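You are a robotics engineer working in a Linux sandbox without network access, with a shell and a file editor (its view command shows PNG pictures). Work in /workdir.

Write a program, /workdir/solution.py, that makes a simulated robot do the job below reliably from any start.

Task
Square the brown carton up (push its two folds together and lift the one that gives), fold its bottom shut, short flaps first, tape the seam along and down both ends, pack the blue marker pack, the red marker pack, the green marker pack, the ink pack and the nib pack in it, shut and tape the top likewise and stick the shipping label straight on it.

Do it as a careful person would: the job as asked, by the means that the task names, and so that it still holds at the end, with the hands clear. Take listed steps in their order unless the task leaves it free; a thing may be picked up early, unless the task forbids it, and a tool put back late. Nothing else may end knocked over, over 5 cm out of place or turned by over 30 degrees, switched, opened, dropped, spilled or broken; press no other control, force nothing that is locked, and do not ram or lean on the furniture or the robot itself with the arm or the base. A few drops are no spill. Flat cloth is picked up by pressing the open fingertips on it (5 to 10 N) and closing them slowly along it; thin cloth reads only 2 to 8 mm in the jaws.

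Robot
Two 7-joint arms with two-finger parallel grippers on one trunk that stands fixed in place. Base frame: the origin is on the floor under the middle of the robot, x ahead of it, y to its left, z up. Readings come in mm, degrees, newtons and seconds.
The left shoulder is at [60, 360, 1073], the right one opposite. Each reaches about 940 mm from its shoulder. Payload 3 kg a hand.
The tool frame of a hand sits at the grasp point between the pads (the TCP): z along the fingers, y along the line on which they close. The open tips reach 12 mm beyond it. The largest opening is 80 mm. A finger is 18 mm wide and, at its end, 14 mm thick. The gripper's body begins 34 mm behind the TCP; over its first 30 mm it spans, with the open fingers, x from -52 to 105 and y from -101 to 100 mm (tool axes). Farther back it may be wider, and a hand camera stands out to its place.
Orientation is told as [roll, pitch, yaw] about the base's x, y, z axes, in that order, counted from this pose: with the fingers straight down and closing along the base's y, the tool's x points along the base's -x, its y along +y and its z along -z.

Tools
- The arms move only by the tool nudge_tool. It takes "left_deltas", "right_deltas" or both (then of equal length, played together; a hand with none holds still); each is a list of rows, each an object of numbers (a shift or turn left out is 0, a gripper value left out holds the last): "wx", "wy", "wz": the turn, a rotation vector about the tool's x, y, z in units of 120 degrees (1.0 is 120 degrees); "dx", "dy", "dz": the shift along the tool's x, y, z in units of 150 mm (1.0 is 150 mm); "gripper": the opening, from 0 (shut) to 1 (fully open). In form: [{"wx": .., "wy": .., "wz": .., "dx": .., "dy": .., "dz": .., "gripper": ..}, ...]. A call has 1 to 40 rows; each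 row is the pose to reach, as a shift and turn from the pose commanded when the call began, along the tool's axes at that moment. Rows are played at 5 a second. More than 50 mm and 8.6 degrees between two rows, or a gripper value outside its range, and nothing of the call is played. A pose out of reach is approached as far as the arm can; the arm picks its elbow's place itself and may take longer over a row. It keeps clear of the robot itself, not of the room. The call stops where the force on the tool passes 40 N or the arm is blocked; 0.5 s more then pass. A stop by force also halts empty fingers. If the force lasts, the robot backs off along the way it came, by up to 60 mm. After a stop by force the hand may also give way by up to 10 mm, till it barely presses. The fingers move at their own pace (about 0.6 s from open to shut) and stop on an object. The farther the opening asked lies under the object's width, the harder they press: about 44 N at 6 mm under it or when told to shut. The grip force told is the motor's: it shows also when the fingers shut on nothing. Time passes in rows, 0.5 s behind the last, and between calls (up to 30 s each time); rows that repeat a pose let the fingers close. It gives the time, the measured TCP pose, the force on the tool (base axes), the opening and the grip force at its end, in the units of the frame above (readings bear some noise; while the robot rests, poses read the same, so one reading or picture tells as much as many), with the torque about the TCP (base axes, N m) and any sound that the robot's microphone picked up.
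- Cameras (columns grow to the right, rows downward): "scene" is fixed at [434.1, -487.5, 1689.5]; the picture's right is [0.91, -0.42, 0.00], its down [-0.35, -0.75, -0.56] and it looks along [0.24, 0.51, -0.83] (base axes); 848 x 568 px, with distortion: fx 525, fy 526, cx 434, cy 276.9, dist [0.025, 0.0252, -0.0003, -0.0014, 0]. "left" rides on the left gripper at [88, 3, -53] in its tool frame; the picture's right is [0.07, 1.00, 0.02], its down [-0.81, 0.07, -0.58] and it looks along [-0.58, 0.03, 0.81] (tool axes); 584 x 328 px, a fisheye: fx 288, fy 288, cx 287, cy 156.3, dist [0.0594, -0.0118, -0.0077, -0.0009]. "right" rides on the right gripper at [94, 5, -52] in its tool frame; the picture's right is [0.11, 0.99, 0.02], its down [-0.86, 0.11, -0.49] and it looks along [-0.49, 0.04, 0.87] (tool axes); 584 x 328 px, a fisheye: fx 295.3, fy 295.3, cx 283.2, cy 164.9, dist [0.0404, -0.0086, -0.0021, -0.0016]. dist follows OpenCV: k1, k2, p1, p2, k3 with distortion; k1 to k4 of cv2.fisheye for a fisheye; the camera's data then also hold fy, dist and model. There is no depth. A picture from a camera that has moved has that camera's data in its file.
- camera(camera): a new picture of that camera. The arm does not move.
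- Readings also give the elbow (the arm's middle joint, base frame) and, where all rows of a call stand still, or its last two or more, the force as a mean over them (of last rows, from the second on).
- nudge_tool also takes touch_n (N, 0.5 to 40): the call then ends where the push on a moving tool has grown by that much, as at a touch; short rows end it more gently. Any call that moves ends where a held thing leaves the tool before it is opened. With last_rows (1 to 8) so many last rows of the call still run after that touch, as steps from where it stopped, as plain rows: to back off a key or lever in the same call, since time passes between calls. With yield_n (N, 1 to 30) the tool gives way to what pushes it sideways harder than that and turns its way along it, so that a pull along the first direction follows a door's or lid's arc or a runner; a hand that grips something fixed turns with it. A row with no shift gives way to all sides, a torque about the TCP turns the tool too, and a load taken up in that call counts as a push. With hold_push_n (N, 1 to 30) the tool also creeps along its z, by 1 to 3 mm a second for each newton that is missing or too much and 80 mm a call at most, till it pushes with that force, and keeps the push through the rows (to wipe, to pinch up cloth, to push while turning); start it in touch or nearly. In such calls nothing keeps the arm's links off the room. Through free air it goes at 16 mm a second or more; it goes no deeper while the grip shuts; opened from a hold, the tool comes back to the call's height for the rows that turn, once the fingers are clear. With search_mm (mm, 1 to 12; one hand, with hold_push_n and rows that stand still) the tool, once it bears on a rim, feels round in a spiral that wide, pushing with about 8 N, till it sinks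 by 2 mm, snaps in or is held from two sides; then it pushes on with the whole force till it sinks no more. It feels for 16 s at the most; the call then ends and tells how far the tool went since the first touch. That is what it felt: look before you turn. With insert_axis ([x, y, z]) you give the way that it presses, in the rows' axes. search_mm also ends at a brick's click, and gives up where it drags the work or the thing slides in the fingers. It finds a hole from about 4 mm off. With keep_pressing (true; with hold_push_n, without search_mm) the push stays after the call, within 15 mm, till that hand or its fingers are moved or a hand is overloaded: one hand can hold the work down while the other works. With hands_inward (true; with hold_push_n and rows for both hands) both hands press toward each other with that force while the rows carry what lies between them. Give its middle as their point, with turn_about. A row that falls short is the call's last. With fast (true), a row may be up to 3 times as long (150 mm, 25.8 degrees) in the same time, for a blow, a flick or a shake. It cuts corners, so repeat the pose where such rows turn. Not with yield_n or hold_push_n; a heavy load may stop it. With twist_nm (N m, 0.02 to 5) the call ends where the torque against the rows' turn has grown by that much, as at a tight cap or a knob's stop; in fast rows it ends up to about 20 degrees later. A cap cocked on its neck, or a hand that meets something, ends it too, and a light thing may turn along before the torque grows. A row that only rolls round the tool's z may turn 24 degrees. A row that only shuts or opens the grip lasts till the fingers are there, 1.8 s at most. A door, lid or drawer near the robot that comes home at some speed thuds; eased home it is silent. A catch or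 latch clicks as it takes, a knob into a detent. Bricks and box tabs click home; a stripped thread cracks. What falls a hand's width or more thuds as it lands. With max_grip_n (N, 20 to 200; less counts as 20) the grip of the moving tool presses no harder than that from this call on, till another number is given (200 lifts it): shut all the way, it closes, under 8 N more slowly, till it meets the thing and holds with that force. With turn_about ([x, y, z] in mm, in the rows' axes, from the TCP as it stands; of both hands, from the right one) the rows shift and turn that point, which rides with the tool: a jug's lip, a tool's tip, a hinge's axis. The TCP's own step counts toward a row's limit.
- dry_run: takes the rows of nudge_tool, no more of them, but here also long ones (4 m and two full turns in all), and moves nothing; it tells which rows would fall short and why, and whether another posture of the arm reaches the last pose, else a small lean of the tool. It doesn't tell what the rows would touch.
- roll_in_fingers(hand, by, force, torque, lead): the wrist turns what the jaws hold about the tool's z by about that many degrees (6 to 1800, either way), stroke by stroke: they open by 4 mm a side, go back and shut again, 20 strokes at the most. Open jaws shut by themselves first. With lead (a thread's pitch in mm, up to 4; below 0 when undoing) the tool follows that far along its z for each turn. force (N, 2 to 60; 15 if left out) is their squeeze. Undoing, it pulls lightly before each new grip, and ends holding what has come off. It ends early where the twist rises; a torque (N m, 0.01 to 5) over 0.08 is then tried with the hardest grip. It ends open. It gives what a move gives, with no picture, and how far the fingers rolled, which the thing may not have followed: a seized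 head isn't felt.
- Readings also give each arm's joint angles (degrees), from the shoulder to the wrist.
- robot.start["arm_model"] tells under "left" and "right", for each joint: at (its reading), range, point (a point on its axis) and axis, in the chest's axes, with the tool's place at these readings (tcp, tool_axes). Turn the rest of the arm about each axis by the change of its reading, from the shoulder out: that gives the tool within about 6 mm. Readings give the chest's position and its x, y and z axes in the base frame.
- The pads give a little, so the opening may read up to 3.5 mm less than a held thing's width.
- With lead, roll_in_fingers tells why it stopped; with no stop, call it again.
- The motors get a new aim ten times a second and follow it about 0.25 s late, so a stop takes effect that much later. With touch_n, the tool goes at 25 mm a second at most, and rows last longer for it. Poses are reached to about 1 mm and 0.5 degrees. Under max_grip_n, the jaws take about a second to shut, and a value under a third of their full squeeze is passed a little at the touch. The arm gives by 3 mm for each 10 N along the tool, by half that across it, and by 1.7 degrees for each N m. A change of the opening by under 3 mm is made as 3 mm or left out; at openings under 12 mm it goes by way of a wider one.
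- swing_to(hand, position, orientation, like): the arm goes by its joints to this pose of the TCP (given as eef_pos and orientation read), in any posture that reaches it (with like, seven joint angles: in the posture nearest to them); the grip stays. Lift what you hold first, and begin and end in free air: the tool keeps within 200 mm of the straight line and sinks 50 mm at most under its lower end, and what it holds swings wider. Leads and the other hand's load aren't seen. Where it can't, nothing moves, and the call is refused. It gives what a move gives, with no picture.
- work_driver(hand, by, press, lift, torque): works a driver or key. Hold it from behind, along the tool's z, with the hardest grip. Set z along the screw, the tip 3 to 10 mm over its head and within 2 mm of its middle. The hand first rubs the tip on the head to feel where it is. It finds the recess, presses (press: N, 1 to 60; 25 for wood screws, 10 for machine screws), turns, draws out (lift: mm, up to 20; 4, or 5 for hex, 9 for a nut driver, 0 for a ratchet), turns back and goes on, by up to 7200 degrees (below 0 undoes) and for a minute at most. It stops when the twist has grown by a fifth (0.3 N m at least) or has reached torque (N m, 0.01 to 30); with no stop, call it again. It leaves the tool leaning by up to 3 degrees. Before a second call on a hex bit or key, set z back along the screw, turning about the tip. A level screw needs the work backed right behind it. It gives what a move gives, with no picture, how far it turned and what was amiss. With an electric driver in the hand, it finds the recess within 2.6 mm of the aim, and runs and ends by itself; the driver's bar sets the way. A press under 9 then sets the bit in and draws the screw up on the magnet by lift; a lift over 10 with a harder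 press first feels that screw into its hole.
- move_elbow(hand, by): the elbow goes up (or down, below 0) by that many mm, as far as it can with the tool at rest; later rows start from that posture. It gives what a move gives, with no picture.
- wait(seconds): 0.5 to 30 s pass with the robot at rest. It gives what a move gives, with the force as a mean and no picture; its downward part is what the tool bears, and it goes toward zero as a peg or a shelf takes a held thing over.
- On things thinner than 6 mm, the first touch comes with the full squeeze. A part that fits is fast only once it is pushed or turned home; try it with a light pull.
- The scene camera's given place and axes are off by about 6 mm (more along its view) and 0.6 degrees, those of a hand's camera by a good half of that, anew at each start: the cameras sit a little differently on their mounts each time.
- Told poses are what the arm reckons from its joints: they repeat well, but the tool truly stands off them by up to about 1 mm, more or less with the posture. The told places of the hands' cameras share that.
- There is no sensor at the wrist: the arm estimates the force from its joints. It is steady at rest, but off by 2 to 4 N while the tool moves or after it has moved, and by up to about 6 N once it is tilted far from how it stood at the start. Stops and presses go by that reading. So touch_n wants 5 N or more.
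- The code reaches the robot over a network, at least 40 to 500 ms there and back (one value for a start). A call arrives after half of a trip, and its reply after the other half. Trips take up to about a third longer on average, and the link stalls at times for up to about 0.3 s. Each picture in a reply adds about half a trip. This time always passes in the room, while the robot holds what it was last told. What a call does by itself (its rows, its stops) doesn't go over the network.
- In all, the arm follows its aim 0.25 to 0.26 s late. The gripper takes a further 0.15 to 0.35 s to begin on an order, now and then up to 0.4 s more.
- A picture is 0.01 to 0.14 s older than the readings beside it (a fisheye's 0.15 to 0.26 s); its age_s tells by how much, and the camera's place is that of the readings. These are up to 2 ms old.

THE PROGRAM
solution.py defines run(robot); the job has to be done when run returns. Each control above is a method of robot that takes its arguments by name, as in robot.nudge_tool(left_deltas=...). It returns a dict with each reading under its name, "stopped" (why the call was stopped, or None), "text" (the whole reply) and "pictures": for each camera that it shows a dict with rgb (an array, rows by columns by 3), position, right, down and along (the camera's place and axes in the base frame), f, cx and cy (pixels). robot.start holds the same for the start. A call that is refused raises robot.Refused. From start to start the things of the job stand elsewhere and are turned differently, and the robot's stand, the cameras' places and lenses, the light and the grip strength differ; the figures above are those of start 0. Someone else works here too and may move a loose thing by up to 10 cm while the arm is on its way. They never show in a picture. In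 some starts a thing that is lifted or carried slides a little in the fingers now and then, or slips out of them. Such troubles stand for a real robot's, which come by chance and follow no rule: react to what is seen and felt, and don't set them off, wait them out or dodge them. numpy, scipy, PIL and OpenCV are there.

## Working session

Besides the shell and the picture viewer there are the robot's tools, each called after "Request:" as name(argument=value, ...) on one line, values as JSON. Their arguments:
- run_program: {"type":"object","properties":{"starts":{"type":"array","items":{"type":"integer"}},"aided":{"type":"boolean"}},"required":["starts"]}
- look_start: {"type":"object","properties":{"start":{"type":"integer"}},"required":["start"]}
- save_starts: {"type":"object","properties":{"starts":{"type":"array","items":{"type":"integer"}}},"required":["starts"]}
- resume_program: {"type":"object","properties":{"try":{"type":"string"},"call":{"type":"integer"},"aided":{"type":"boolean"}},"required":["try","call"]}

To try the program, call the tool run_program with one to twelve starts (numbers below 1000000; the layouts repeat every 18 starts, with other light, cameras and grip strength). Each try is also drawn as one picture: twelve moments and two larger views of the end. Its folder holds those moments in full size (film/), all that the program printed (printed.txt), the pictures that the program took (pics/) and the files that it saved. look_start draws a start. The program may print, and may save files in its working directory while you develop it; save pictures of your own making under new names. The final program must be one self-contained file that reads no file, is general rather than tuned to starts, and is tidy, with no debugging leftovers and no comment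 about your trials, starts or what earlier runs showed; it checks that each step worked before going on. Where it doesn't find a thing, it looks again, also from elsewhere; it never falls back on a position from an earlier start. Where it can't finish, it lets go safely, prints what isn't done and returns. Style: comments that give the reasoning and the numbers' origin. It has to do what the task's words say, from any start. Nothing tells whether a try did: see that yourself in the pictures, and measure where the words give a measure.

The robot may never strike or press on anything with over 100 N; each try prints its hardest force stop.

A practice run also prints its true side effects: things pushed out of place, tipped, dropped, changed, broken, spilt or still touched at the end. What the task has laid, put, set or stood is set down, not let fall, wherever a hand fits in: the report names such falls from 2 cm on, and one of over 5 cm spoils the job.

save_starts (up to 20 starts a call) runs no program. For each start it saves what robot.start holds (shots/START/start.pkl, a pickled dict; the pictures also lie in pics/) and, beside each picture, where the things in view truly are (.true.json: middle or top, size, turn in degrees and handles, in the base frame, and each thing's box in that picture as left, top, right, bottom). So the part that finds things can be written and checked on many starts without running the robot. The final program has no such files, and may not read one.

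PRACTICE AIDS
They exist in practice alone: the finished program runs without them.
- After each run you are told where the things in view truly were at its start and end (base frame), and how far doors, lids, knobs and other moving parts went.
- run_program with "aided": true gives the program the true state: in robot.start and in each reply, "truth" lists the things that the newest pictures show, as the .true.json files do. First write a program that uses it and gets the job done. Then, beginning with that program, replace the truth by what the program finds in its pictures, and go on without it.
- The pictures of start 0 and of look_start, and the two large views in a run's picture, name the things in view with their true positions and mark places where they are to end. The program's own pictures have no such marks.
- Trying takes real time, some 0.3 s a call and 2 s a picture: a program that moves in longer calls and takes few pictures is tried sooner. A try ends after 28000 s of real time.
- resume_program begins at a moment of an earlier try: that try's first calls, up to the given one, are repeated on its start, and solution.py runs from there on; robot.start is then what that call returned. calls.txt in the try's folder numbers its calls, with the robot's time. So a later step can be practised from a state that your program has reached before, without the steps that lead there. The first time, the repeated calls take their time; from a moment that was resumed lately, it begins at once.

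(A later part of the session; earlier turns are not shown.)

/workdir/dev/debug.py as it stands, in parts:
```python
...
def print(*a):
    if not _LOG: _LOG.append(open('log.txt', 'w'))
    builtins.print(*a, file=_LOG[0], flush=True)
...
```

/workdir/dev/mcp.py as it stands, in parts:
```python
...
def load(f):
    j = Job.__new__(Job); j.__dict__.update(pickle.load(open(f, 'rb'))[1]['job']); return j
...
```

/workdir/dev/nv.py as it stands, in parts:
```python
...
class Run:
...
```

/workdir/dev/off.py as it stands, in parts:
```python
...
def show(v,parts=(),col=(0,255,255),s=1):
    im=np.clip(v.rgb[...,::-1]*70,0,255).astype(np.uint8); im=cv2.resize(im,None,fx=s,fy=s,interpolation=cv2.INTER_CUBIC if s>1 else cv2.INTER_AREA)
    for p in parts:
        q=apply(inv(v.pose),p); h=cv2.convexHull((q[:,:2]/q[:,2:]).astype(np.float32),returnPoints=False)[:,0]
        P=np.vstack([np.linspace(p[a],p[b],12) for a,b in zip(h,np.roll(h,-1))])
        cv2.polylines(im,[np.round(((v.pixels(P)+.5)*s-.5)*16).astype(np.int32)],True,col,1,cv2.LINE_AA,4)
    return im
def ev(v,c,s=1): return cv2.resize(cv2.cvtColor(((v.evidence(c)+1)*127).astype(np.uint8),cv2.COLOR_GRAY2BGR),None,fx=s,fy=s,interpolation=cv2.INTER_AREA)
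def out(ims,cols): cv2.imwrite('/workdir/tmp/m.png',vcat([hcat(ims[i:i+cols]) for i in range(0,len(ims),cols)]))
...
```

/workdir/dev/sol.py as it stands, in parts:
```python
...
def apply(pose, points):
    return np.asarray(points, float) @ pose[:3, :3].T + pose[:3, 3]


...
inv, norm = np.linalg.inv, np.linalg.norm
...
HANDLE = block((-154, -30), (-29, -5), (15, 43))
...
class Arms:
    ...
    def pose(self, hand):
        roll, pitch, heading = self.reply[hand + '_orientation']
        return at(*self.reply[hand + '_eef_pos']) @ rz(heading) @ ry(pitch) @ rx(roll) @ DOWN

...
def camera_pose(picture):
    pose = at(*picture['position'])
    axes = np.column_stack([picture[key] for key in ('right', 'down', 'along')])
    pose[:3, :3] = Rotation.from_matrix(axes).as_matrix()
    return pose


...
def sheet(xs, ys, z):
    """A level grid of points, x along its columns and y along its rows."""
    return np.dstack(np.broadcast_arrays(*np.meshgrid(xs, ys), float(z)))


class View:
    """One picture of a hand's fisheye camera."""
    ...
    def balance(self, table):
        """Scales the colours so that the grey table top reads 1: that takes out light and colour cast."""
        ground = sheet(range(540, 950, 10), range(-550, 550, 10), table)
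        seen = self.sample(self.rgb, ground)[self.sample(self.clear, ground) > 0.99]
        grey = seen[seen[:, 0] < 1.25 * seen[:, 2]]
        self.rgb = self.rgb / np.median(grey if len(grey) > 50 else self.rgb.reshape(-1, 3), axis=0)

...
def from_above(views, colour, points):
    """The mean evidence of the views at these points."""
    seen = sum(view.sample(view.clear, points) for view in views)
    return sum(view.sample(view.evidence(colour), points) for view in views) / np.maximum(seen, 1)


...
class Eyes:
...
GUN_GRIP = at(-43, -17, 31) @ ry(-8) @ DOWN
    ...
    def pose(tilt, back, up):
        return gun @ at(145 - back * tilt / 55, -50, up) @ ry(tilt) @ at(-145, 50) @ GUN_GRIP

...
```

```bash
cd /workdir; sed -n 420,780p dev/src/50_job.py
```

```text
        self.arms.move({hand: stroke[2:] for hand, stroke in strokes.items()}, step=7, turn=4, settle=2)
        lags = [norm(self.arms.lag(hand)) for hand in strokes]  # a free flap holds its hand off by 2 to 4 mm
        self.arms.move({hand: at(z=110) @ stroke[-1] for hand, stroke in strokes.items()}, step=20)
        if min(lags) < 1.2 or max(lags) > 7:
            self.find_box()
            raise Setback('a short flap was missed or has jammed')
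        self.shorts = (55, 55)

    def hold_shorts_down(self):
        """A finger that misses its flap is wedged aside by the flap's tip, which tells where to try next."""
        shift = -8 if self.hinge == HINGE_BOTTOM else 0  # the empty tube gives way by that much
        for _ in range(3):
            way = [self.box @ at(shift) @ hold_shorts(self.hinge, *stage) for stage in HOLD_SHORTS]
            self.arms.move({'right': way}, step=7, settle=2)
            aside = self.arms.lag('right') @ self.box[:3, 0]
            if abs(aside) < 1.8:  # a free hand is within 1 mm of its aim
                return
            self.arms.move({'right': self.box @ hold_shorts(self.hinge, up=70)}, step=15)
            shift -= 4 * np.sign(aside)
        raise Setback('the hand did not get on both short flaps')

    def fold_longs(self):
        """The short flaps have sprung half open and would block the long ones, so the open right
        hand holds both down until the first long flap covers them."""
        self.find_box()
        arms, box, hinge, (front, back) = self.arms, self.box, self.hinge, self.longs

        def roll(side, start, end):
            angles = np.linspace(start, end, 2 + int(abs(end - start) / 5))
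            arms.move({'left': [box @ side_pinch(hinge, side, angle) for angle in angles]}, settle=1)

        def crease(side):
            """The finger under the flap is in the way of the last 20 degrees, so the right hand takes over.
            A flap that has been bent outward springs back farther and is pressed right down."""
            def tips(angle, up=0):
                return at(z=up) @ box @ press_long(hinge, side, angle)

            arms.move({'right': [tips(60, 55), tips(56)]}, step=15)
            self.let_go('left', 14)
            arms.move({'right': [tips(70), tips(94 if hinge == HINGE_TOP else 87)]}, step=5, settle=2)
            arms.move({'right': [tips(55), tips(45, 70)]}, step=12)

        back = max(back, -45)  # the wrist rolls no farther out; the jaws draw a flap up that lies lower
        self.travel({'left': (box @ side_pinch(hinge, 1, back, 50), 36 - back / 2),
                     'right': (box @ hold_shorts(hinge, 25, 72, 120), 80)})
        if self.shorts != COVERED:
            self.pinch('left', box @ side_pinch(hinge, 1, back))
            self.hold_shorts_down()
            roll(1, back, 60)
            arms.move({'right': box @ hold_shorts(hinge, up=90)}, step=20)
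            crease(1)
            self.longs, self.shorts = (front, CREASED), COVERED
        arms.move({'left': (box @ side_pinch(hinge, -1, front, 50), 36)})
        self.pinch('left', box @ side_pinch(hinge, -1, front))
        roll(-1, front, 60)
        crease(-1)
        arms.move({'left': box @ side_pinch(hinge, -1, 20, 70)})  # off the last joint's stop
        self.longs = (CREASED, CREASED)
        self.find_box()
        if min(self.longs) < 15:
            raise Setback('a long flap has sprung right open')

    def turn_box(self):
        """The right hand takes the back flap and slides the carton round for taping."""
        self.find_box()
        hold = top_pinch(self.hinge, min(self.longs[1], 36))  # leaning more, the palm would meet the front wall
        needs = [('right', roller(HALF_L + 40, self.hinge - 55, 0)),
                 ('right', roller(-HALF_L - 40, self.hinge - 40, -50)), ('left', hold_top(self.hinge))]
        guns = self.gun_place(self.obstacles('tape gun'), gun_rise), self.where['tape gun']
        goal = self.station(ALONG, needs, [(gun, GUN_ROOM) for gun in guns])
        self.travel({'left': (REST['left'], 80), 'right': (self.box @ hold @ at(z=-55), 36)})
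        self.pinch('right', self.box @ hold)
        way = [at(z=2) @ blend(self.box, goal, share) @ hold for share in np.linspace(0, 1, 16)]
        self.arms.move({'right': way + [goal @ hold]}, step=10, settle=1)
        self.let_go('right')
        self.box = goal

    # -- taping

    def gun_place(self, obstacles, way, enough=6):
        """Where the gun lies, if the hand has room to take it up that way there; else the nearest such place."""
        start, body = self.where['tape gun'], np.vstack([surface(part) for part in GUN])

        def room(gun):
            poses = way(gun)
            swept = [apply(pose @ inv(poses[0]) @ gun, body) for pose in poses[::3]]
            swept += [hand_points(pose, 56) for pose in poses[::2]]
            between = [apply(blend(start, gun, share), body) for share in (0.3, 0.6)]
            reach = min(spare_reach('right', poses[end]) for end in (0, -1))
            return min(clearance(np.vstack(swept), obstacles), clearance(np.vstack(between), obstacles) + 5,
                       self.on_table(apply(gun, GUN[0])) - 60, reach - 5)

        def merit(gun):  # enough room, and no longer a way than needed
            return min(room(gun), 16) - 0.02 * norm(place(gun - start)) - 0.03 * abs(yaw(inv(start) @ gun))

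        if room(start) > enough:
            return start
        shifts = block(range(-280, 61, 20), range(-120, 121, 15), range(-20, 21, 10))
        return max((slid(start, *shift) for shift in shifts), key=merit)

    def around_gun(self):
        return self.obstacles('tape gun') + [(self.box, brick(2 * HALF_L, 2 * HALF_W + 10, self.tallest))]

    def grip_gun(self, grip):
        """The handle is 24 mm wide; on edge, the gun is taken by its roll, which is 50 mm wide."""
        opening = 80 if on_edge(self.where['tape gun']) else 56
        self.travel({'right': (drawn_in('right', at(z=80) @ grip), opening)})  # from the feeder's height on, slowly
        self.arms.move({'right': grip}, step=10, settle=1)
        if not 16 < self.arms.grip('right', 0) < opening - 16:
            self.let_go('right', opening)
            raise Setback('the fingers missed the tape gun')
        if self.gun_home is None:
            self.gun_home = self.where['tape gun']

    def slide_gun(self, goal):
        """By the handle, in the very fingertips, which keeps the palm higher than the label's feeder.
        Where a fallen gun's handle is not to be had, the hand presses on its roll or its nose instead,
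        or takes one that stands on edge by its nose, a wedge that points 21 degrees aside."""
        def way(spot, higher, turn=0):
            return [gun_hold(gun @ spot, (0, 0, 29), higher, heading + turn) for gun in (start, goal)]

        def room(ends):
            return min(min(spare_reach('right', pose), clearance(hand_points(pose, 56), obstacles), 2) for pose in ends)

        start, obstacles = self.where['tape gun'], self.around_gun()
        heading = wrap(yaw(start) - 45, 180) + 45 - yaw(start)  # of two ways round, the better for the last joint
        ways = [way(at(along, -17), 0 if on_edge(start) else 18) for along in (-68, -130)]
        if on_edge(start):
            ways.append(way(at(144, -51) @ rz(-21), 0))
        grip, end = max(ways, key=room)
        if self.gun_home is None or on_edge(start) or room((grip, end)) > 0:
            self.grip_gun(grip)
            self.arms.move({'right': end}, step=8, turn=3, settle=1)
            self.let_go('right', self.arms.gap('right') + 30)
        else:
            spots = at(30, -5), at(105, -34) @ rz(-21)
            tips, _ = max((way(spot, 39, turn) for spot in spots for turn in (90, -90)), key=room)
            self.travel({'right': (at(z=60) @ tips, 56)})
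            self.drag('right', tips, goal @ inv(start))
        self.where['tape gun'] = goal

    def find_gun(self):
        self.find(['tape gun'], 'right', 400)
        return self.where['tape gun']

    def clear_gun(self, way):
        """Gets the gun to where it can be taken up."""
        for enough in (6, 3, 0, 0):
            goal = self.gun_place(self.around_gun(), way, enough)
            if goal is self.where['tape gun']:
                return goal
            self.slide_gun(goal)
            self.find_gun()
        raise Setback('there is no room to take the tape gun up')

    def turn_gun(self):
        """Hangs a fallen gun from the fingers and lays it down nose outward. An overturned one hangs
        nose inward and is swung through under the hand."""
        gun = self.clear_gun(hanging_way)
        goal, overturned = self.gun_home @ at(-80), gun[2, 2] < 0
        turn = wrap(yaw(goal) + 180 * overturned - yaw(gun) + 20) - 20
        heading = 180 * (turn > 100)  # keeps the last joint within its range
        up, down = hanging_way(gun, heading), hanging_way(goal, heading + 180 * overturned)[::-1]
        self.grip_gun(up[0])
        self.arms.move({'right': up}, step=15)
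        shift = place(down[0] - up[-1])[:2]
        self.carry_gun(*(at(z=110) @ slid(up[-1], *shift * share, turn * share) for share in np.linspace(0, 1, 5)))
        leans = np.array((55, 55, 50, 40, 30, 20, 10, 0)) * overturned
        down = [at(*place(pose)) @ turned(-lean * goal[:3, 1]) @ at(*-place(pose)) @ pose
                for pose, lean in zip(down, leans)]
        self.carry_gun(at(z=30) @ down[0])
        self.arms.move({'right': down + [self.gun_home @ inv(goal) @ down[-1]]}, step=12, settle=1)
        self.let_go('right', 56)

    def tip_gun(self):
        """A gun that has landed on edge is taken by its roll, where it balances, and set down leaning
        past its tipping point (22 degrees), so that it lies down on its proper side."""
        grip = gun_hold(self.clear_gun(lambda gun: [gun_hold(gun, AXLE, 34)]), AXLE, 34)
        leaning = drawn_in('right', self.gun_home @ at(40, 52) @ rx(30) @ at(0, 29, place(grip)[2] - self.table) @ DOWN)
        self.grip_gun(grip)
        self.travel({'right': (at(z=60) @ leaning, None)}, hang=90)
        self.arms.move({'right': leaning}, step=6, settle=1)
        self.let_go('right', 80)

    def fetch_gun(self):
        """Finds the gun, and sees to it that it lies on its proper side with the handle toward the robot."""
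        for _ in range(4):
            gun = self.find_gun()
            if self.gun_home is None or gun[2, 2] > 0.5 and abs(yaw(gun)) < 65:
                return
            if on_edge(gun):
                self.tip_gun()
            else:
                self.turn_gun()
            self.where['tape gun'] = self.gun_home
        raise Setback('the tape gun does not lie as it should')

    def take_gun(self):
        self.find_box()
        self.fetch_gun()
        gun = self.clear_gun(gun_rise)
        self.grip_gun(gun @ GUN_GRIP)
        self.gun_slip = 0.0
        self.arms.move({'right': gun_rise(gun)}, step=30, settle=1)

    def carry_gun(self, *stops):
        """Through free air. Half way through a turn the wrist is farther out than at either end."""
        legs = itertools.pairwise((self.arms.aim['right'], *stops))
        way = [drawn_in('right', blend(*leg, share)) for leg in legs for share in (0.25, 0.5, 0.75, 1)]
        self.arms.move({'right': way}, step=30, turn=7)

    def see_slip(self):
        """The handle runs back out of the hand's own picture. If its end shows, the gun has slid that far."""
        handle = apply(self.arms.pose('right') @ inv(GUN_GRIP), sheet(range(-154, -50), (-21, -17, -13), 43))
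        gone = np.flatnonzero(from_above([self.eyes.shoot('right', self.table)], 'red', handle).max(0) < -0.5)
        if len(gone) > 5:
            self.gun_slip = gone.max()
        return self.gun_slip

    def with_slip(self, pose):
        """The hand's pose that makes up for how far the gun has slid."""
        return pose @ inv(GUN_GRIP) @ at(-self.gun_slip) @ GUN_GRIP

    def roll(self, *stops, step=4, twist=0):
        """Each stop: the roller's place along the seam, its height, and the gun's lean."""
        way = [self.with_slip(self.box @ roller(*stop)) @ rz(twist) for stop in stops]
        self.arms.move({'right': way}, step=step, turn=4, settle=2)

    def tape_end(self, end, depths, lean):
        """Rolls over an end wall with about 4 N. Tape comes off with a rip every 20 mm; where none is
        heard, the wrist turns on. That prises weak jaws open a little, and then they pass on more force."""
        def push():
            return abs((arms.torque('right') - free) @ self.box[:3, 1]) / lever

        arms, twist, heights = self.arms, 0, self.hinge - np.array(depths)
        self.roll((end * (ROLLER_AT_END + 5), heights[0], lean), step=12)
        lever, free, rips = place(roller(0, 0, lean))[2] / 1000, arms.torque('right'), arms.heard.count('rip')
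        for due, height in enumerate(heights, rips + 1):
            stop = end * (ROLLER_AT_END - 42 * lever), height, lean  # the wrist gives more, the longer the lever
            self.roll(stop, twist=twist)
            while arms.heard.count('rip') < due and abs(twist) < 15 and push() < 6:
                twist += end
                self.roll(stop, twist=twist)
        return twist

    def tape(self):
        """Up the far end, along the seam and down the near end. The roller would catch on the carton's
        edges, so it rounds them in the air."""
        arms, box, hinge = self.arms, self.box, self.hinge
        wall, top = ROLLER_AT_END, hinge + CARD / 2 + 12
        self.carry_gun(box @ GUN_ASIDE)
        self.roll((wall + 16, 130, 0), step=30)
        # The left hand shuts the long flaps and holds the carton until the tape does.
        tips = box @ at(0, FLAP * (sin(self.longs[0]) - sin(self.longs[1])) / 2)
        self.travel({'left': (tips @ straddle(hinge, 95), 80)})
        arms.move({'left': tips @ straddle(hinge, 62)}, step=12)
        way = [(box @ straddle(hinge, up), gap) for up, gap in ((58, 50), (43, 34), (28, 30), (13, 30))]
        arms.move({'left': way}, step=5, settle=2)  # the fingers close in along the arcs of the flaps' tips
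        if arms.lag('left')[2] > 12:
            raise Setback('the long flaps did not shut')
        arms.press('left', DOWNWARD, 6, 12)
        if self.see_slip():  # on the longer lever, the fingers could not press the roller on
            raise Setback('the tape gun has slid in the fingers')
        self.tape_end(1, (40, 22, 5), -8)
        self.roll((wall, hinge - 2, -8), (wall + 2, top + 4, -8), (wall - 10, top + 14, -4), (100, top + 14, 0))
        # Tape sticks from 4.5 N on; 3.7 mm give 7 N. Where the roller lands tells how the gun sits in the fingers.
        arms.press('right', DOWNWARD, 3.7, 25)
        self.gun_slip = place(arms.pose('right') - box @ roller(100, top, 0))[2]
        self.roll((20, top - 3.7, -5))
        # The tape now holds the flaps. The left hand makes way, and steadies the carton for the near end.
        arms.move({'left': [(box @ straddle(hinge, 80), 80), (box @ at(-60, 140) @ straddle(hinge, 100), 0),
                            box @ at(-80, 240, 100) @ hold_top(hinge)]}, step=20)
        self.roll((-102, top - 3.7, -15))
        self.roll((-106, top + 5, -15), (-wall, top + 5, -40), (-wall - 5, top - 3, -50), step=12)
        arms.move({'left': [box @ at(0, 100, 80) @ hold_top(hinge), box @ at(z=5) @ hold_top(hinge)]})
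        arms.press('left', DOWNWARD, 8, 25)
        twist = self.tape_end(-1, (5, 22, 40), -50)
        for lean in (-47, -44, -41, -38, -35):  # this brings the blade to the wall
            self.roll((5 - wall, hinge - 40, lean), twist=twist)
            if arms.heard[-1:] == ['snap']:  # cut, and no more tape has come off since
                self.longs = self.shorts = TAPED
                break
        self.roll((-40 - wall, hinge - 40, lean), step=8)
        self.roll((-30 - wall, hinge - 10, -15), step=15)
        if self.shorts != TAPED:
            raise Setback('the tape was not cut')

    def put_gun(self):
        """From wherever the taping ended: up off the carton, aside, and down as it was taken up."""
        now, way = self.arms.aim['right'], gun_rise(self.where['tape gun'])[::-1]
        along = place(inv(self.box) @ now)[0]
        clear = at(*self.box[:3, 0] * np.clip(along, -15, 15)) @ now
        with contextlib.suppress(Setback):  # the taping may have ended at a joint's stop
            self.carry_gun(clear)
        self.rest('left')
        clear = at(z=max(0, self.table + self.hinge + 240 + self.gun_slip - place(now)[2])) @ clear
        aside = at(*-200 * self.box[:3, 1]) @ clear, self.with_slip(self.box @ GUN_ASIDE)
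        self.carry_gun(clear, *aside, self.with_slip(way[0]))
        self.see_slip()
        self.arms.move({'right': [self.with_slip(pose) for pose in way]}, step=15, settle=2)
        self.arms.grip('right', 56)
        self.arms.move({'right': at(z=100) @ self.arms.aim['right']})

    def return_gun(self):
        """It has to end within 50 mm and 30 degrees of where it lay; the limits here leave a margin."""
        for limit in (20, 30, 40):
            self.fetch_gun()
            off = inv(self.gun_home) @ self.where['tape gun']
            if norm(place(off)) < limit and abs(yaw(off)) < limit / 2:
                return
            self.slide_gun(self.gun_home)
        raise Setback('the tape gun is not back in its place')

    def tape_seam(self):
        if self.shorts == TAPED:  # an earlier attempt got as far as the cut, and may have lost the gun after it
            self.return_gun()
        else:
            try:
                self.take_gun()
                self.tape()
            finally:
                if self.arms.holds('right'):
                    self.put_gun()
        views = self.find_box()
        lid = self.box @ at(z=self.hinge + CARD / 2)
        self.travel({hand: (drawn_in(hand, lid @ pose), 80) for hand, pose in TAPE_VIEWS.items()}, settle=3)
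        if bare_places(views + [self.eyes.shoot(hand, self.table) for hand in SIDE], lid):
            self.shorts = COVERED
            raise Setback('the tape has a gap')

    # -- turning over

    def tumble(self):
        """Both hands clasp the carton and lay it on its far end, its open top toward the robot."""
        def both(box, gap):
            return {hand: box @ clasp(side, gap) for hand, side in SIDE.items()}

        def turning(tilt, height):
            middle = blend(self.box @ at(-65), at(*place(self.box)) @ at(20), tilt / 90)
            return middle @ at(z=height) @ ry(tilt) @ at(65, 0, -150)

        self.travel({hand: (pose, 36) for hand, pose in both(self.box, 25).items()})
        self.arms.move(both(self.box, -6), step=5, settle=2)  # 6 mm of overlap make about 12 N
        # The carton's far lower edge is 233 mm from the fingers and has to stay off the table.
        stages = [(0, 230), *((tilt, 250) for tilt in range(15, 76, 15)), (90, 210)]
        ways = [both(turning(*stage), -6) for stage in stages]
        self.arms.move({hand: [way[hand] for way in ways] for hand in SIDE}, step=15, turn=6)
        lying = turning(90, HALF_L + CARD / 2 + 65)
        self.arms.move(both(lying, -6), step=5, settle=2)
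        self.arms.move(both(lying, 25), step=6)
        self.box = lying @ at(z=HINGE_BOTTOM + CARD / 2) @ ry(180)  # from now on its frame lies on its bottom
        self.hinge, self.longs, self.shorts = HINGE_TOP, (0, 0), (0, 0)

    def stand_upright(self):
        """The second quarter turn, by the short top flap that lies uppermost."""
        self.find_box()
        self.stand(self.box @ END_PINCH, END_PINCH)

    # -- packing

    def fold_out(self):
```

```bash
cd /workdir; sed -n 780,970p dev/src/50_job.py; cat dev/build.py; cat dev/debug.py; cat dev/mkstate.py; cat dev/x.py
```

```text
    def fold_out(self):
        """The palm is wider than the carton. With the long flaps bent out, it gets 74 mm deeper."""
        self.find_box()
        far = max(SIDE, key=lambda hand: spare_reach(hand, self.box @ fold_out_stroke(hand, 1, 60)))
        sides = {hand: 1 if hand == far else -1 for hand in SIDE}

        def strokes(angles):
            return {hand: [self.box @ fold_out_stroke(hand, side, angle) for angle in angles]
                    for hand, side in sides.items()}

        above = {hand: at(z=45) @ way[0] for hand, way in strokes([-6]).items()}
        self.travel({OTHER[far]: (at(-130) @ above[OTHER[far]], 0)})  # there is no room to turn side by side
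        self.travel({far: (above[far], 0)})
        self.arms.move(above)
        self.arms.move(strokes([-6, *range(10, 111, 20)]), step=7, settle=2)
        self.arms.move(strokes([85, 60, 42]), step=10)
        self.longs = (-54, -54)
        self.find_box()
        if max(self.longs) > -30:
            raise Setback('a long flap is still upright')

    def size(self, name):
        return np.array(PACKS[name][1]) * self.scale

    def hindrances(self, *but):
        """What a hand at the packs has to keep off: the other things and the open carton."""
        return self.obstacles(*but) + [(self.box, brick(2 * HALF_L + 10, 2 * HALF_W, self.tallest)),
                                       (self.box, brick(2 * HALF_L, 2 * (HALF_W + FLAP), 145))]

    def best_grip(self, name, shifting=False, without=None, shift=at()):
        """The hold with the most room, as (room in mm, pose, opening). Room is the least of: the play
        of the open jaws, the distance from other things, and what is left of reach and wrist turn.
        It can also be asked for as it would be without a neighbour, or after a shift of the pack."""
        pack, options = shift @ self.where[name], []
        hindrances = self.hindrances(name, without) + [(at(z=-52) @ pack, brick(999, 999, 50))]  # the last is the table
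        outward = bearing(place(pack) - SHOULDER['left'])
        for end in (pack, pack @ rz(180)):
            wrist = 160 - abs(wrap(yaw(end) - outward - ELBOW_UP[6]))
            grips = (shifting_grips(self.size(name), outward + 180 - yaw(end)) if shifting
                     else packing_poses(name, self.scale)[:1])
            for grip, play in itertools.product(grips, (6, 4, 3, 2, 1)):
                roll = np.arcsin(abs(grip[2, 1]))  # rolled jaws see the pack wider
                pose, gap = end @ grip, (self.size(name)[1] + 24 * np.sin(roll)) / np.cos(roll) + 2 * play
                points = np.vstack([hand_points(pose, gap), wrist_points('left', pose)])
                room = min(play, clearance(points, hindrances), spare_reach('left', pose) - 4, wrist)
                options.append((room + wrist / 400, pose, gap))
        return max(options, key=lambda option: option[0])

    def find_packs(self):
        """Looks where they were; if one is missing, into the carton and then all round."""
        self.find([name for name in PACKS if name in self.where], 'left', 360, self.look_in)

    def look_in(self):
        return self.look({'left': (rz(-75) @ ry(22) @ DOWN, place(self.box), 400)})

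    def in_box(self, pose):
        return all(abs(place(inv(self.box) @ pose)[:2]) < (HALF_L - 20, HALF_W - 10))

    def pick(self, name, shifting=False):
        """With the gentlest grip, as the packs are light cartons. The opening tells whether it is in the jaws."""
        _, grip, gap = self.best_grip(name, shifting)
        self.travel({'left': (grip @ at(z=-110), 80)}, settle=3)
        self.confirm(name, 'left')
        self.arms.move({'left': (grip @ at(z=-35), gap)}, step=20, settle=1)
        self.arms.move({'left': grip}, step=5, touch_n=10)
        if abs(self.arms.grip('left', 0, max_grip_n=20) - self.size(name)[1]) > 8 + 10 * shifting:
            raise Setback(f'the fingers missed the {name}')
        self.arms.move({'left': at(z=60) @ grip}, step=12)
        return grip

    def shift_pack(self, name, keep_free):
        """Sets a pack down at the nearest place where the hand can take it as packing needs."""
        start, rim = self.where[name], surface(brick(*self.size(name)))
        hindrances = self.hindrances(name) + keep_free
        grip = self.best_grip(name, shifting=True)[1]

        def merit(shift):  # room to set it down and to take it again, and no longer a way than needed
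            points = apply(shift @ start, rim)
            room = min(clearance(points, hindrances) - 14,  # a finger's thickness
                       self.on_table(points) - 10, spare_reach('left', shift @ grip) - 5)
            if room > 0:
                way = at(z=60) @ blend(grip, shift @ grip, 0.5), shift @ grip
                room = min(room, clearance(np.vstack([hand_points(pose, 70) for pose in way]), hindrances),
                           2 * min(self.best_grip(name, shift=shift)[0], 6))
            return room - 0.01 * norm(place(shift @ start - start)) - 0.02 * abs(yaw(shift))

        ys = np.arange(-160, 520 - place(start)[1], 20)  # up to well short of the table's left end
        shifts = [slid(start, *offset) @ inv(start) for offset in block(range(-360, 121, 20), ys, (-25, 0, 25))]
        shift = max(shifts, key=merit)
        self.pick(name, shifting=True)
        self.arms.move({'left': at(z=60) @ shift @ grip}, step=20)
        self.arms.move({'left': shift @ grip}, step=10, settle=1)
        self.arms.grip('left', self.arms.gap('left') + 12)
        self.where[name] = shift @ start

    def free_pack(self, name):
        """Shifts a pack that cannot be taken as it lies, or else the neighbour that keeps the hand from it."""
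        def room(pack, without=None):
            return self.best_grip(pack, True, without)[0]

        others = [other for other in PACKS if other in self.where and other != name]
        gains = {other: min(room(other), room(name, other), 3.5) - 1 for other in others}
        if gains and max(gains.values()) > room(name):
            self.shift_pack(max(gains, key=gains.get), [(self.where[name], brick(*self.size(name) + (0, 160, 0)))])
        else:
            self.shift_pack(name, [])

    def stow(self, name):
        """Takes a pack as deep into the carton as the hand goes, and opens no wider than the wall allows."""
        for attempt in range(4):
            self.find_packs()
            if self.in_box(self.where[name]):
                return
            if attempt == 3 or self.best_grip(name)[0] > 2.5:
                break
            self.free_pack(name)
        self.pick(name)
        entry, berth = (self.box @ pose for pose in packing_poses(name, self.scale)[1:])
        self.travel({'left': (at(z=80) @ entry, None)}, hang=40)
        self.arms.move({'left': [entry, at(z=30) @ berth]}, step=10)
        self.arms.move({'left': at(z=12) @ berth}, step=4)
        self.arms.move({'left': berth}, step=4, settle=1)
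        self.arms.grip('left', self.size(name)[1] + 4, max_grip_n=200)
        self.arms.move({'left': at(z=40) @ berth}, step=6)

    def pack(self, name):
        self.find_box()
        self.stow(name)
        if not self.in_box(self.locate(self.look_in(), name, self.box)):
            raise Setback(f'the {name} is not in the carton')
        del self.where[name]

    # -- labelling

    def label_place(self):
        """Along the middle of one long flap, as the leaflet shows it."""
        return self.box @ at(0, -34, self.hinge)

    def take_label(self):
        label = self.where['label'] = self.locate(self.look_twice('right', place(self.where['label']), 320), 'label')
        self.travel({'left': (REST['left'], 80), 'right': (label @ at(-35, 0, -14) @ LABEL_PINCH, 26)})
        # The lower finger first lifts the label's edge, which would dig into the shutting pad.
        self.arms.move({'right': [label @ at(z=-14) @ LABEL_PINCH, label @ LABEL_PINCH]}, step=4, settle=1)
        self.arms.grip('right', 0)
        self.arms.move({'right': label @ at(z=100) @ LABEL_PINCH}, step=6, settle=2)
        if not self.arms.holds('right'):
            raise Setback('the label stayed on its feeder')

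    def lay_label(self):
        """The hanging end lands first; the hand draws back as it comes down, so that the label lies
        stretched. Two thirds of it are down before the fingers let go."""
        self.find_box()
        self.take_label()
        arms, goal = self.arms, self.label_place()
        self.travel({'right': (goal @ at(18, 0, 85) @ LABEL_PINCH, None)}, hang=40)
        # The hand steepens as it comes down, or the palm would meet the carton's edge.
        stages = (15, 68, 0), (10, 48, 3), (5, 28, 7), (2, 5, 12)
        way = [goal @ at(ahead, 0, up) @ LABEL_PINCH @ rx(-steeper) for ahead, up, steeper in stages]
        arms.move({'right': way}, step=4, settle=1)
        arms.press('right', DOWNWARD, 2.5, 20)
        arms.grip('right', 6)
        # A pad that is drawn along the label may catch its edge. So the hand turns upright, and opens.
        arms.move({'right': [(goal @ at(along, 0, up) @ ry(-lean) @ rz(90) @ DOWN, gap) for along, up, lean, gap in
                             ((-37, 21, 25, 10), (-29, 19, 0, 16), (-36, 19, 0, 80))]}, step=3, turn=5, settle=4)

    def find_label(self):
        def label(x, y, heading):
            return self.label_place() @ at(x, y) @ rz(heading)

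        found, match = fit(self.watch(self.hinge), 'white', lambda *pose: [apply(label(*pose), LABEL)],
                           np.zeros(3), np.array([8, 8, 4]))
        if match < 0.35:
            raise Setback('the label is not on the carton')
        return label(*found)

    def press_label(self):
        """Both fingertips press on each third of it with about 10 N."""
        arms, label = self.arms, self.find_label()
        self.travel({'right': (label @ at(38, 0, 25) @ DOWN, 30)})
        for along in (38, 0, -38):
            arms.move({'right': [label @ at(along, 0, 25) @ DOWN, label @ at(along, 0, 10) @ DOWN]}, step=5, settle=2)
            arms.press('right', DOWNWARD, 5, 20)
            arms.move({'right': label @ at(along, 0, 25) @ DOWN})
        if abs(yaw(inv(self.box) @ self.find_label())) > 5:
            print('the label is not straight')


def run(robot):
    Job(robot).work()
#!/usr/bin/env python3
"""build.py final | build.py [last=N] [from=RUN:STEP] [x=extra.py]"""
import sys, glob, pickle, base64, py_compile
o = dict(a.split('=') for a in sys.argv[1:] if '=' in a)
src = ''.join(open(f).read() for f in sorted(glob.glob('/workdir/dev/src/*.py')))
open('/workdir/dev/sol.py', 'w').write(src)
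if 'final' not in sys.argv:
    res = None
    if 'from' in o:
        r, i = o['from'].split(':'); r, _, sn = r.partition('.'); d = glob.glob(f'/workdir/runs/{int(r):03d}_start{sn or chr(42)}')[0]
        n, st = pickle.load(open(f'{d}/state{i}.pkl', 'rb'))
        if 'model' not in st['arms']:
            import numpy as np
            s0 = pickle.load(open('/workdir/shots/6/start.pkl', 'rb')); st['arms']['model'] = s0['arm_model']; st['arms']['first'] = {}
            for h in ('left', 'right'):
                T = np.diag([-1., 1, -1, 1]); T[:3, 3] = s0[h + '_eef_pos']; st['arms']['first'][h] = T
        res = (n, int(o.get('as', i)), base64.b64encode(pickle.dumps(st)).decode())
        print('resume', d.split('/')[-1], 'call', n)
    src += open('/workdir/dev/debug.py').read() + f"\nRESUME = {res!r}\nLAST = {o.get('last', 99)}\nSTOP = {o.get('stop', 0)}\n"
    if 'x' in o: src += open('/workdir/dev/' + o['x']).read()
open('/workdir/solution.py', 'w').write(src)
py_compile.compile('/workdir/solution.py', doraise=True)


# ======================= DEV HARNESS (not in the final program) =======================
import builtins, pickle, base64, sys, time, traceback
np.set_printoptions(precision=1, suppress=True, linewidth=200)
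_LOG = []
def print(*a):
    if not _LOG: _LOG.append(open('log.txt', 'w'))
    builtins.print(*a, file=_LOG[0], flush=True)
def _I(a): return str([int(round(float(v))) for v in a]).replace(' ', '')
def _F(a): return str([round(float(v), 1) for v in a]).replace(' ', '')
class Spy:
    def __init__(s, robot, n):
        s.r, s.n, s.start, s.Refused, s.truth, s.fresh = robot, n, robot.start, robot.Refused, {}, []
        s.trace = open('trace.txt', 'w'); s.shots = open('shots.pkl', 'wb'); s.job = None; s.step = s.heard = ''
        s.note(robot.start)
    def note(s, rep):
        tr = rep.get('truth')
        if tr:
            if isinstance(tr, dict): tr = tr.get('things', tr)
            if isinstance(tr, dict): tr = [x for v in tr.values() for x in (v['things'] if isinstance(v, dict) else v)]
            s.fresh = tr
            for x in tr: s.truth[x['name']] = x
    def carton(s):
        T = {x['name']: x for x in s.fresh}; o = ''
        c = T.get('brown carton')
        if c: o += f" c={_I(c['centre'])},{c['yaw']:.0f},{c['tilt']}"
        for n, x in sorted(T.items()):
            if 'now' in x and abs(x['now']) > 1.5 and not ('back wall' in n and 'brown carton left wall' in T):
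                o += ' ' + ''.join(w[0] for w in n.split()[2:4]) + f"={x['now']:.0f}"
        return o
    def packs(s):
        o = ''; c = [x for x in s.fresh if x['name'] == 'brown carton inside']
        B = s.job.box
        for x in s.fresh:
            if x['name'].endswith(' pack'):
                p = apply(inv(B), x['centre'])
                if abs(p[0]) < 120 and abs(p[1]) < 90: o += f" {x['name'][0]}{_I(np.r_[p, wrap(x['yaw'] - yaw(B), 180), x.get('tilt', 0), x['foot_top_z'][1] - s.job.table])}"
        return o
    def label(s):
        return ''.join(f" lab{_I(np.r_[apply(inv(s.job.box), x['centre']), wrap(x['yaw'] + 90 - yaw(s.job.box), 180), x.get('tilt', 0), np.array(x['foot_top_z']) - s.job.table])}" for x in s.fresh if x['name'] == 'shipping label')
    def __getattr__(s, name):
        def call(**kw):
            f = sys._getframe(1); where = []
            while f:
                if isinstance(f.f_locals.get('self'), Job): where.append(f'{f.f_code.co_name}:{f.f_lineno}')
                f = f.f_back
            s.n += 1
            try: rep = getattr(s.r, name)(**kw); s.note(rep)
            except s.Refused as e:
                print('  REFUSED', s.n, name, where[:3], str(e)[:60]); s.n -= 1; raise
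            line = f"{s.n} {'<'.join(where[:2])}"
            if name == 'camera':
                p = dict(rep['pictures'][kw['camera']]); p['png'] = cv2.imencode('.png', p.pop('rgb'))[1]
                pickle.dump(dict(n=s.n, step=s.step, where=where, hand=kw['camera'], pic=p, truth=s.fresh, gap=s.job.arms.gap(kw['camera']) if kw['camera'] in SIDE else 0), s.shots); s.shots.flush()
                line += ' cam ' + kw['camera']
            elif name == 'dry_run':
                line += ' dry ' + rep['text'][:200].replace('\n', '|')
            else:
                for h in SIDE:
                    F = rep[h + '_wrist_force']
                    if h + '_deltas' in kw:
                        d = kw[h + '_deltas'][-1]
                        aim = apply(s.job.arms.aim[h], np.array([d['dx'], d['dy'], d['dz']]) * 150)
                        line += f" {h[0].upper()}{_I(aim - (0, 0, getattr(s.job, 'table', 0)))} e{_F(rep[h + '_eef_pos'] - aim)} F{_I(F)} g{rep[h + '_finger_gap']:.1f} T{_F(rep[h + '_torque'])} q{_I(rep[h + '_joint angles'])}"
                    elif name == 'swing_to' and kw['hand'] == h:
                        line += f" {h[0].upper()}{_I(np.array(kw['position']) - (0, 0, s.job.table))} swing e{_F(np.array(rep[h + '_eef_pos']) - kw['position'])} F{_I(F)} t{rep['t'] - s.job.arms.reply['t']:.1f} q{_I(rep[h + '_joint angles'])}"
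                        if abs(np.array(rep[h + '_joint angles']) - kw['like']).max() > 40: print('  unlike', s.n, where[1], _I(rep[h + '_joint angles']), _I(kw['like']))
                    elif norm(F) > 7: line += f" {h[0]}F{_I(F)}"
                line += s.carton() if 'tap' not in s.step else s.carton()[:30]
                g = [x for x in s.fresh if x['name'] == 'red tape gun']
                if g and 18 < rep['right_finger_gap'] < 32 and 'tap' in s.step:
                    ro, pi, he = rep['right_orientation']; G = inv(at(*rep['right_eef_pos']) @ rz(he) @ ry(pi) @ rx(ro) @ DOWN @ inv(GUN_GRIP))
                    line += ' G' + _I(apply(G, g[0]['centre']) - (0, 0, 29)) + _I(apply(G, g[0]['handles'][0]) - (-94, -17, 29))
                if 'packing' in s.step: line += s.packs()
                if 'label' in s.step: line += s.label()
                s.heard += ''.join(w[0] for l in rep['text'].split('\n') if l.startswith('heard') for w in l.split()[1:]) + ('|' if 'heard' in rep['text'] else '')
                extra = [l for l in rep['text'].split('\n') if not l.startswith(('left_', 'right_', 'chest', 't:', 'left joints allow', 'right joints allow', 'hardest press', 'stops so far'))]
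                odd = [l for l in extra if not l.startswith('heard')]
                if odd: print('  NOTE', s.n, where[:2], odd[0][:150])
                if extra or rep['stopped']: line += f" !! {rep['stopped'] or ''} " + '|'.join(extra)[:260]
            builtins.print(line, file=s.trace, flush=True)
            return rep
        return call
def run(robot):
    global SPY
    n, first, state = RESUME if RESUME else (0, 0, None)
    SPY = Spy(robot, n)
    if state:
        job = Job.__new__(Job); d = pickle.loads(base64.b64decode(state))
        job.longs = job.shorts = (0, 0); job.__dict__.update(d['job']); job.arms = Arms.__new__(Arms); job.eyes = Eyes.__new__(Eyes)
        job.arms.__dict__.update(d['arms'], robot=SPY); job.eyes.__dict__.update(d['eyes'], robot=SPY, arms=job.arms)
    else:
        job = Job(SPY)
    SPY.job = job; t0 = time.time()
    strip = lambda o: {k: v for k, v in o.__dict__.items() if k not in ('robot', 'arms', 'eyes', 'steps')}
    def save(i):
        a = strip(job.arms); a['reply'] = {k: v for k, v in a['reply'].items() if k not in ('pictures', 'truth')}
        pickle.dump((SPY.n, dict(job=strip(job), arms=a, eyes=strip(job.eyes))), open(f'state{i}.pkl', 'wb'))
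    job.gun_home = (job.gun_home or [None])[0] if isinstance(job.gun_home, list) else job.gun_home; job.__dict__.setdefault('gun_slip', 0.0); job.arms.__dict__.setdefault('heard', [])
    def wrap_step(i, name, step):
        tries = []
        def go():
            if not tries: save(i)
            tries.append(1); SPY.step = name; print('==', i, name, f'call={SPY.n} t={job.arms.reply["t"]:.0f} real={time.time() - t0:.0f}' + SPY.carton())
            try: step()
            except (Setback, SPY.Refused) as e:
                print('SETBACK', i, SPY.n, str(e)[:200])
                if STOP: raise SystemError
                raise
            finally:
                if SPY.heard: print('  heard', SPY.heard); SPY.heard = ''
            save(i + 1)
        return name, go
    todo = [wrap_step(i, *x) for i, x in enumerate(job.steps())][first:LAST]
    job.steps = lambda: todo
    try:
        job.work()
        print(f'== end call={SPY.n} t={job.arms.reply["t"]:.0f} real={time.time() - t0:.0f}' + SPY.label() + SPY.carton())
        if 'extra' in globals(): extra(job)
    except Exception as e:
        print('FAILED', SPY.n, repr(e), '' if isinstance(e, (Setback, SystemError)) else traceback.format_exc()[-900:])
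_fit = fit
def fit(*a):
    global MATCH
    r = _fit(*a); MATCH = round(float(r[1]), 2); return r
_locate = Job.locate
def _truth_pose(name, near):
    key = {'flat carton': 'brown carton', 'tape gun': 'red tape gun', 'label': 'shipping label'}.get(name, name)
    if 'marker' in name: c = [x for x in SPY.fresh if x['name'] == 'marker pack']
    else: c = [SPY.truth[key]] if key in SPY.truth else []
    if not c: return None
    x = min(c, key=lambda x: norm(np.array(x['centre']) - place(near)))
    T = at(*x['centre'][:2], x['foot_top_z'][0]) @ rz(x['yaw'] + (90 if name in ('flat carton', 'label') else 0))
    return T @ at(0, -75) if name == 'flat carton' else T
def _loc(self, views, name, *a, **k):
    P = _locate(self, views, name, *a, **k); T = _truth_pose(name, P)
    print(f'  {name}:', _I(np.r_[place(P)[:2], yaw(P)]), f'm{MATCH}', sys._getframe(1).f_code.co_name, '' if T is None else 'err ' + _F(np.r_[place(P) - place(T), wrap(yaw(P) - yaw(T), 180)]))
    return P
Job.locate = _loc

def _truth_box(job):
    T = {x['name']: x for x in SPY.fresh}; c = T.get('brown carton')
    if not c: return ''
    e = -apply(inv(job.box), c['centre']); e[1] -= np.sign(e[1]) * HALF_W; e[2] += job.hinge - 52
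    return 'err ' + _F(np.r_[e, wrap(yaw(job.box) - c['yaw'], 180)])
_find = Job.find_box
def _fb(self, *a, **k):
    old = self.box; r = _find(self, *a, **k)
    print('  box:', _I(np.r_[place(self.box)[:2], yaw(self.box)]), 'moved', _I(np.r_[place(inv(old) @ self.box)[:2], yaw(inv(old) @ self.box)]), _I(self.longs), f'm{MATCH}', _truth_box(self), SPY.carton().split(' ', 2)[-1].replace('=90', ''), SPY.packs())
    return r
Job.find_box = _fb
"""mkstate.py RUN.START CALL STEP boxx boxy boxyaw : state for resuming a final-build try in top taping"""
from nv import *
r=Run(sys.argv[1]); n,step=map(int,sys.argv[2:4]); x,y,h=map(float,sys.argv[4:7]); j=r.job(); j.table=r.table+1
sv=[r.view(k,740) for k in sorted(r.names)[1:11]]; j.edge=near_edge(sv,j.table); j.where={k:j.locate(sv,k) for k in ('label','tape gun')}; j.gun_home=j.where['tape gun']
j.box=at(x,y,j.table)@rz(h); j.hinge=HINGE_TOP; j.tallest=HINGE_TOP+FLAP; j.longs=(33,33); j.shorts=COVERED; j.eyes.error=r.err
strip=lambda o:{k:v for k,v in o.__dict__.items() if k not in ('robot','arms','eyes','steps')}
a=strip(j.arms); a['reply']={k:v for k,v in a['reply'].items() if k not in ('pictures','truth')}
pickle.dump((n,dict(job=strip(j),arms=a,eyes=strip(j.eyes))),open(f'{r.d}/state{step}.pkl','wb'))

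def extra(job):
    SPY.step = 'taping'
    arms = job.arms; arms.reply = SPY.start; arms.aim = {h: arms.pose(h) for h in SIDE}; SPY.n = 258
    arms.heard = ['snap']
    job.gun_home = job.where['tape gun']
    job.where['tape gun'] = job.gun_place(job.around_gun(), gun_rise)
    job.longs = job.shorts = TAPED
    job.back_off()
    for k, s in enumerate((0, 15, -15, 0, 25)):
        print('== attempt', k, SPY.n)
        if job.attempt('taping', job.tape_seam, s): print('OK', SPY.n); break
```

```bash
cd /workdir/dev; cat nv.py; cat off.py | head -40; ls ../runs/124_start250 ../runs/124_start250/pics; ls ../runs | tail -20; cat x1.py | head -30
```

```text
"""views of final-build runs"""
from off import *
import os
class Run:
    def __init__(self, r):
        self.d = d = rundir(r); s = d.split('start')[-1]; st = pickle.load(open(f'/workdir/shots/{s}/start.pkl', 'rb'))
        class R: start = st
        self.R = R; arms = Arms(R); self.mount = Eyes(R, arms).mount
        tr = json.load(open(f'/workdir/shots/{s}/pics/000_scene.true.json')); self.tr = tr = tr['things'] if isinstance(tr, dict) else tr
        self.table = min(x['foot_top_z'][0] for x in tr if 'pack' in x['name'])
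        self.names = {int(f.split('/')[-1].split('_')[0]): f[:-5] for f in glob.glob(d + '/pics/*.json') if 'true' not in f}
        cache = f'/workdir/tmp/err_{os.path.basename(d)}.pkl'
        if os.path.exists(cache): self.err = pickle.load(open(cache, 'rb'))
        else:
            self.err = {h: at() for h in SIDE}
            self.err = mount_errors([self.view(n, 740) for n in sorted(self.names)[1:11]], 760); pickle.dump(self.err, open(cache, 'wb'))
    def view(self, k, table=None):
        n = self.names[k]; h = n.split('_')[-1]; p = json.load(open(n + '.json')); p['rgb'] = cv2.imread(n + '.png')[..., ::-1]
        v = View(h, p, camera_pose(p) @ inv(self.mount[h]), 80); v.tool = camera_pose(p) @ inv(self.mount[h]); v.pose = v.pose @ self.err[h]; v.balance(table or self.table); v.k = k; return v
    def thing(self, name): return next(x for x in self.tr if name in x['name'])
    def job(self):
        j = Job(self.R); j.table = self.table; j.box = at(650, -50, self.table); j.scale = max(self.thing('marker')['size']) / 150; return j
"""offline helpers: views of a run"""
import sys; sys.path.insert(0,'/workdir/dev')
from sol import *
import pickle, glob, json, time
from tools import hcat, vcat
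np.set_printoptions(precision=1, suppress=True, linewidth=200)
def rundir(r):
    r, _, sn = str(r).partition('.'); return glob.glob(f'/workdir/runs/{int(r):03d}_start{sn or chr(42)}')[0]
def shots(r):
    out=[]
    with open(rundir(r)+'/shots.pkl','rb') as f:
        while True:
            try: out.append(pickle.load(f))
            except EOFError: return out
def state(r,i=None):
    fs=sorted(glob.glob(rundir(r)+'/state*.pkl'),key=lambda f:int(f.split('state')[-1][:-4]))
    return pickle.load(open(fs[-1] if i is None else rundir(r)+f'/state{i}.pkl','rb'))[1]
def mkview(s,st,table=None,raw=False):
    p=dict(s['pic']); p['rgb']=cv2.imdecode(p['png'],1); h=s['hand']
    v=View(h,p,camera_pose(p)@inv(st['eyes']['mount'][h]),s['gap'])
    if not raw: v.pose=v.pose@st['eyes']['error'][h]
    v.balance(table or st['job']['table']); v.s=s
    return v
def show(v,parts=(),col=(0,255,255),s=1):
    im=np.clip(v.rgb[...,::-1]*70,0,255).astype(np.uint8); im=cv2.resize(im,None,fx=s,fy=s,interpolation=cv2.INTER_CUBIC if s>1 else cv2.INTER_AREA)
    for p in parts:
        q=apply(inv(v.pose),p); h=cv2.convexHull((q[:,:2]/q[:,2:]).astype(np.float32),returnPoints=False)[:,0]
        P=np.vstack([np.linspace(p[a],p[b],12) for a,b in zip(h,np.roll(h,-1))])
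        cv2.polylines(im,[np.round(((v.pixels(P)+.5)*s-.5)*16).astype(np.int32)],True,col,1,cv2.LINE_AA,4)
    return im
def ev(v,c,s=1): return cv2.resize(cv2.cvtColor(((v.evidence(c)+1)*127).astype(np.uint8),cv2.COLOR_GRAY2BGR),None,fx=s,fy=s,interpolation=cv2.INTER_AREA)
def out(ims,cols): cv2.imwrite('/workdir/tmp/m.png',vcat([hcat(ims[i:i+cols]) for i in range(0,len(ims),cols)]))
class FakeRobot:
    start=pickle.load(open('/workdir/shots/6/start.pkl','rb'))
def pview(r, n, st, hand='right'):
    f = rundir(r) + f'/pics/{n:03d}_{hand}'; p = json.load(open(f + '.json')); p['rgb'] = cv2.imread(f + '.png')[..., ::-1]
    v = View(hand, p, camera_pose(p) @ inv(st['eyes']['mount'][hand]), 80); v.pose = v.pose @ st['eyes']['error'][hand]; v.balance(st['job']['table']); return v
../runs/124_start250:
calls.txt
film
film.png
pics
printed.txt
solution.py

../runs/124_start250/pics:
632_right.json
632_right.png
633_scene.json
633_scene.png
120_start236
120_start237
120_start238
120_start239
120_start240
120_start241
122_start242
122_start243
122_start244
122_start245
122_start246
122_start247
122_start248
122_start249
122_start250
122_start251
122_start252
122_start253
124_start250
125_start244
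from off import *
import sol
st=state('84.135',6); j=Job.__new__(Job); j.__dict__.update(st['job'])
sol.GUN_RESTS=GUN_RESTS[1:2]
S=shots('95.135')[-8:]
for a,b,h in ((18,0.4,-52),(18,0,-52),(10,0.5,-52),(18,0.25,-52)):
  sol.BESIDE_PLATE=[block((-154, h), (-29, -5), (15, 43)), ROLL[ROLL[:, 1] > a + b*ROLL[:, 2]]]
  o=[]
  for k in (0,2,4):
    V=[mkview(s,st) for s in S[k:k+2]]
    o+=[(round(float(m),2),*np.round([*apply(P,(0,0,29))[:2],yaw(P)]).astype(int).tolist()) for m,P in j.fallen_guns(V)]
  print(a,b,h,o)
V=[mkview(s,st) for s in S[2:6]]
out([ev(v,'red or brown',0.5) for v in V],4)
```

```bash
cd /workdir/dev; python3 build.py; cat > n8.py <<'E'
from nv import *
r=Run('122.250')
f='/workdir/runs/124_start250/pics/632_right'; p=json.load(open(f+'.json')); p['rgb']=cv2.imread(f+'.png')[...,::-1]
tool=camera_pose(p)@inv(r.mount['right'])
v=View('right',p,tool,22); v.pose=v.pose@r.err['right']; v.balance(r.table)
G=tool@inv(GUN_GRIP)
for z in (15,22,29,43):
    h=apply(G,sheet(range(-154,-40),(-21,-17,-13),z)); e=from_above([v],'red',h).max(0); g=np.flatnonzero(e<-0.5)
    print(z,len(g),g.min() if len(g) else None,g.max() if len(g) else None); print(np.round(e[::4],1))
out([show(v,[apply(G,HANDLE)],s=1.5),ev(v,'red',1.5)],2)
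E
python3 n8.py
```

```text
15 62 31 92
[ 0.   0.   0.   0.   0.   0.   0.   0.  -1.  -1.  -1.  -1.  -1.  -1.  -1.  -1.  -1.  -1.  -1.  -1.  -1.  -1.  -1.  -0.9  1.   1.   1.   1.   1. ]
22 54 29 82
[ 0.  0.  0.  0.  0.  0.  0.  0. -1. -1. -1. -1. -1. -1. -1. -1. -1. -1. -1. -1. -1.  1.  1.  1.  1.  1.  1.  1.  1.]
29 46 27 72
[ 0.  0.  0.  0.  0.  0.  0. -1. -1. -1. -1. -1. -1. -1. -1. -1. -1. -1. -1.  1.  1.  1.  1.  1.  1.  1.  1.  1.  1.]
43 30 23 52
[ 0.  0.  0.  0.  0.  0. -1. -1. -1. -1. -1. -1. -1. -1.  1.  1.  1.  1.  1.  1.  1.  1.  1.  1.  1.  1.  1.  1.  0.]
```

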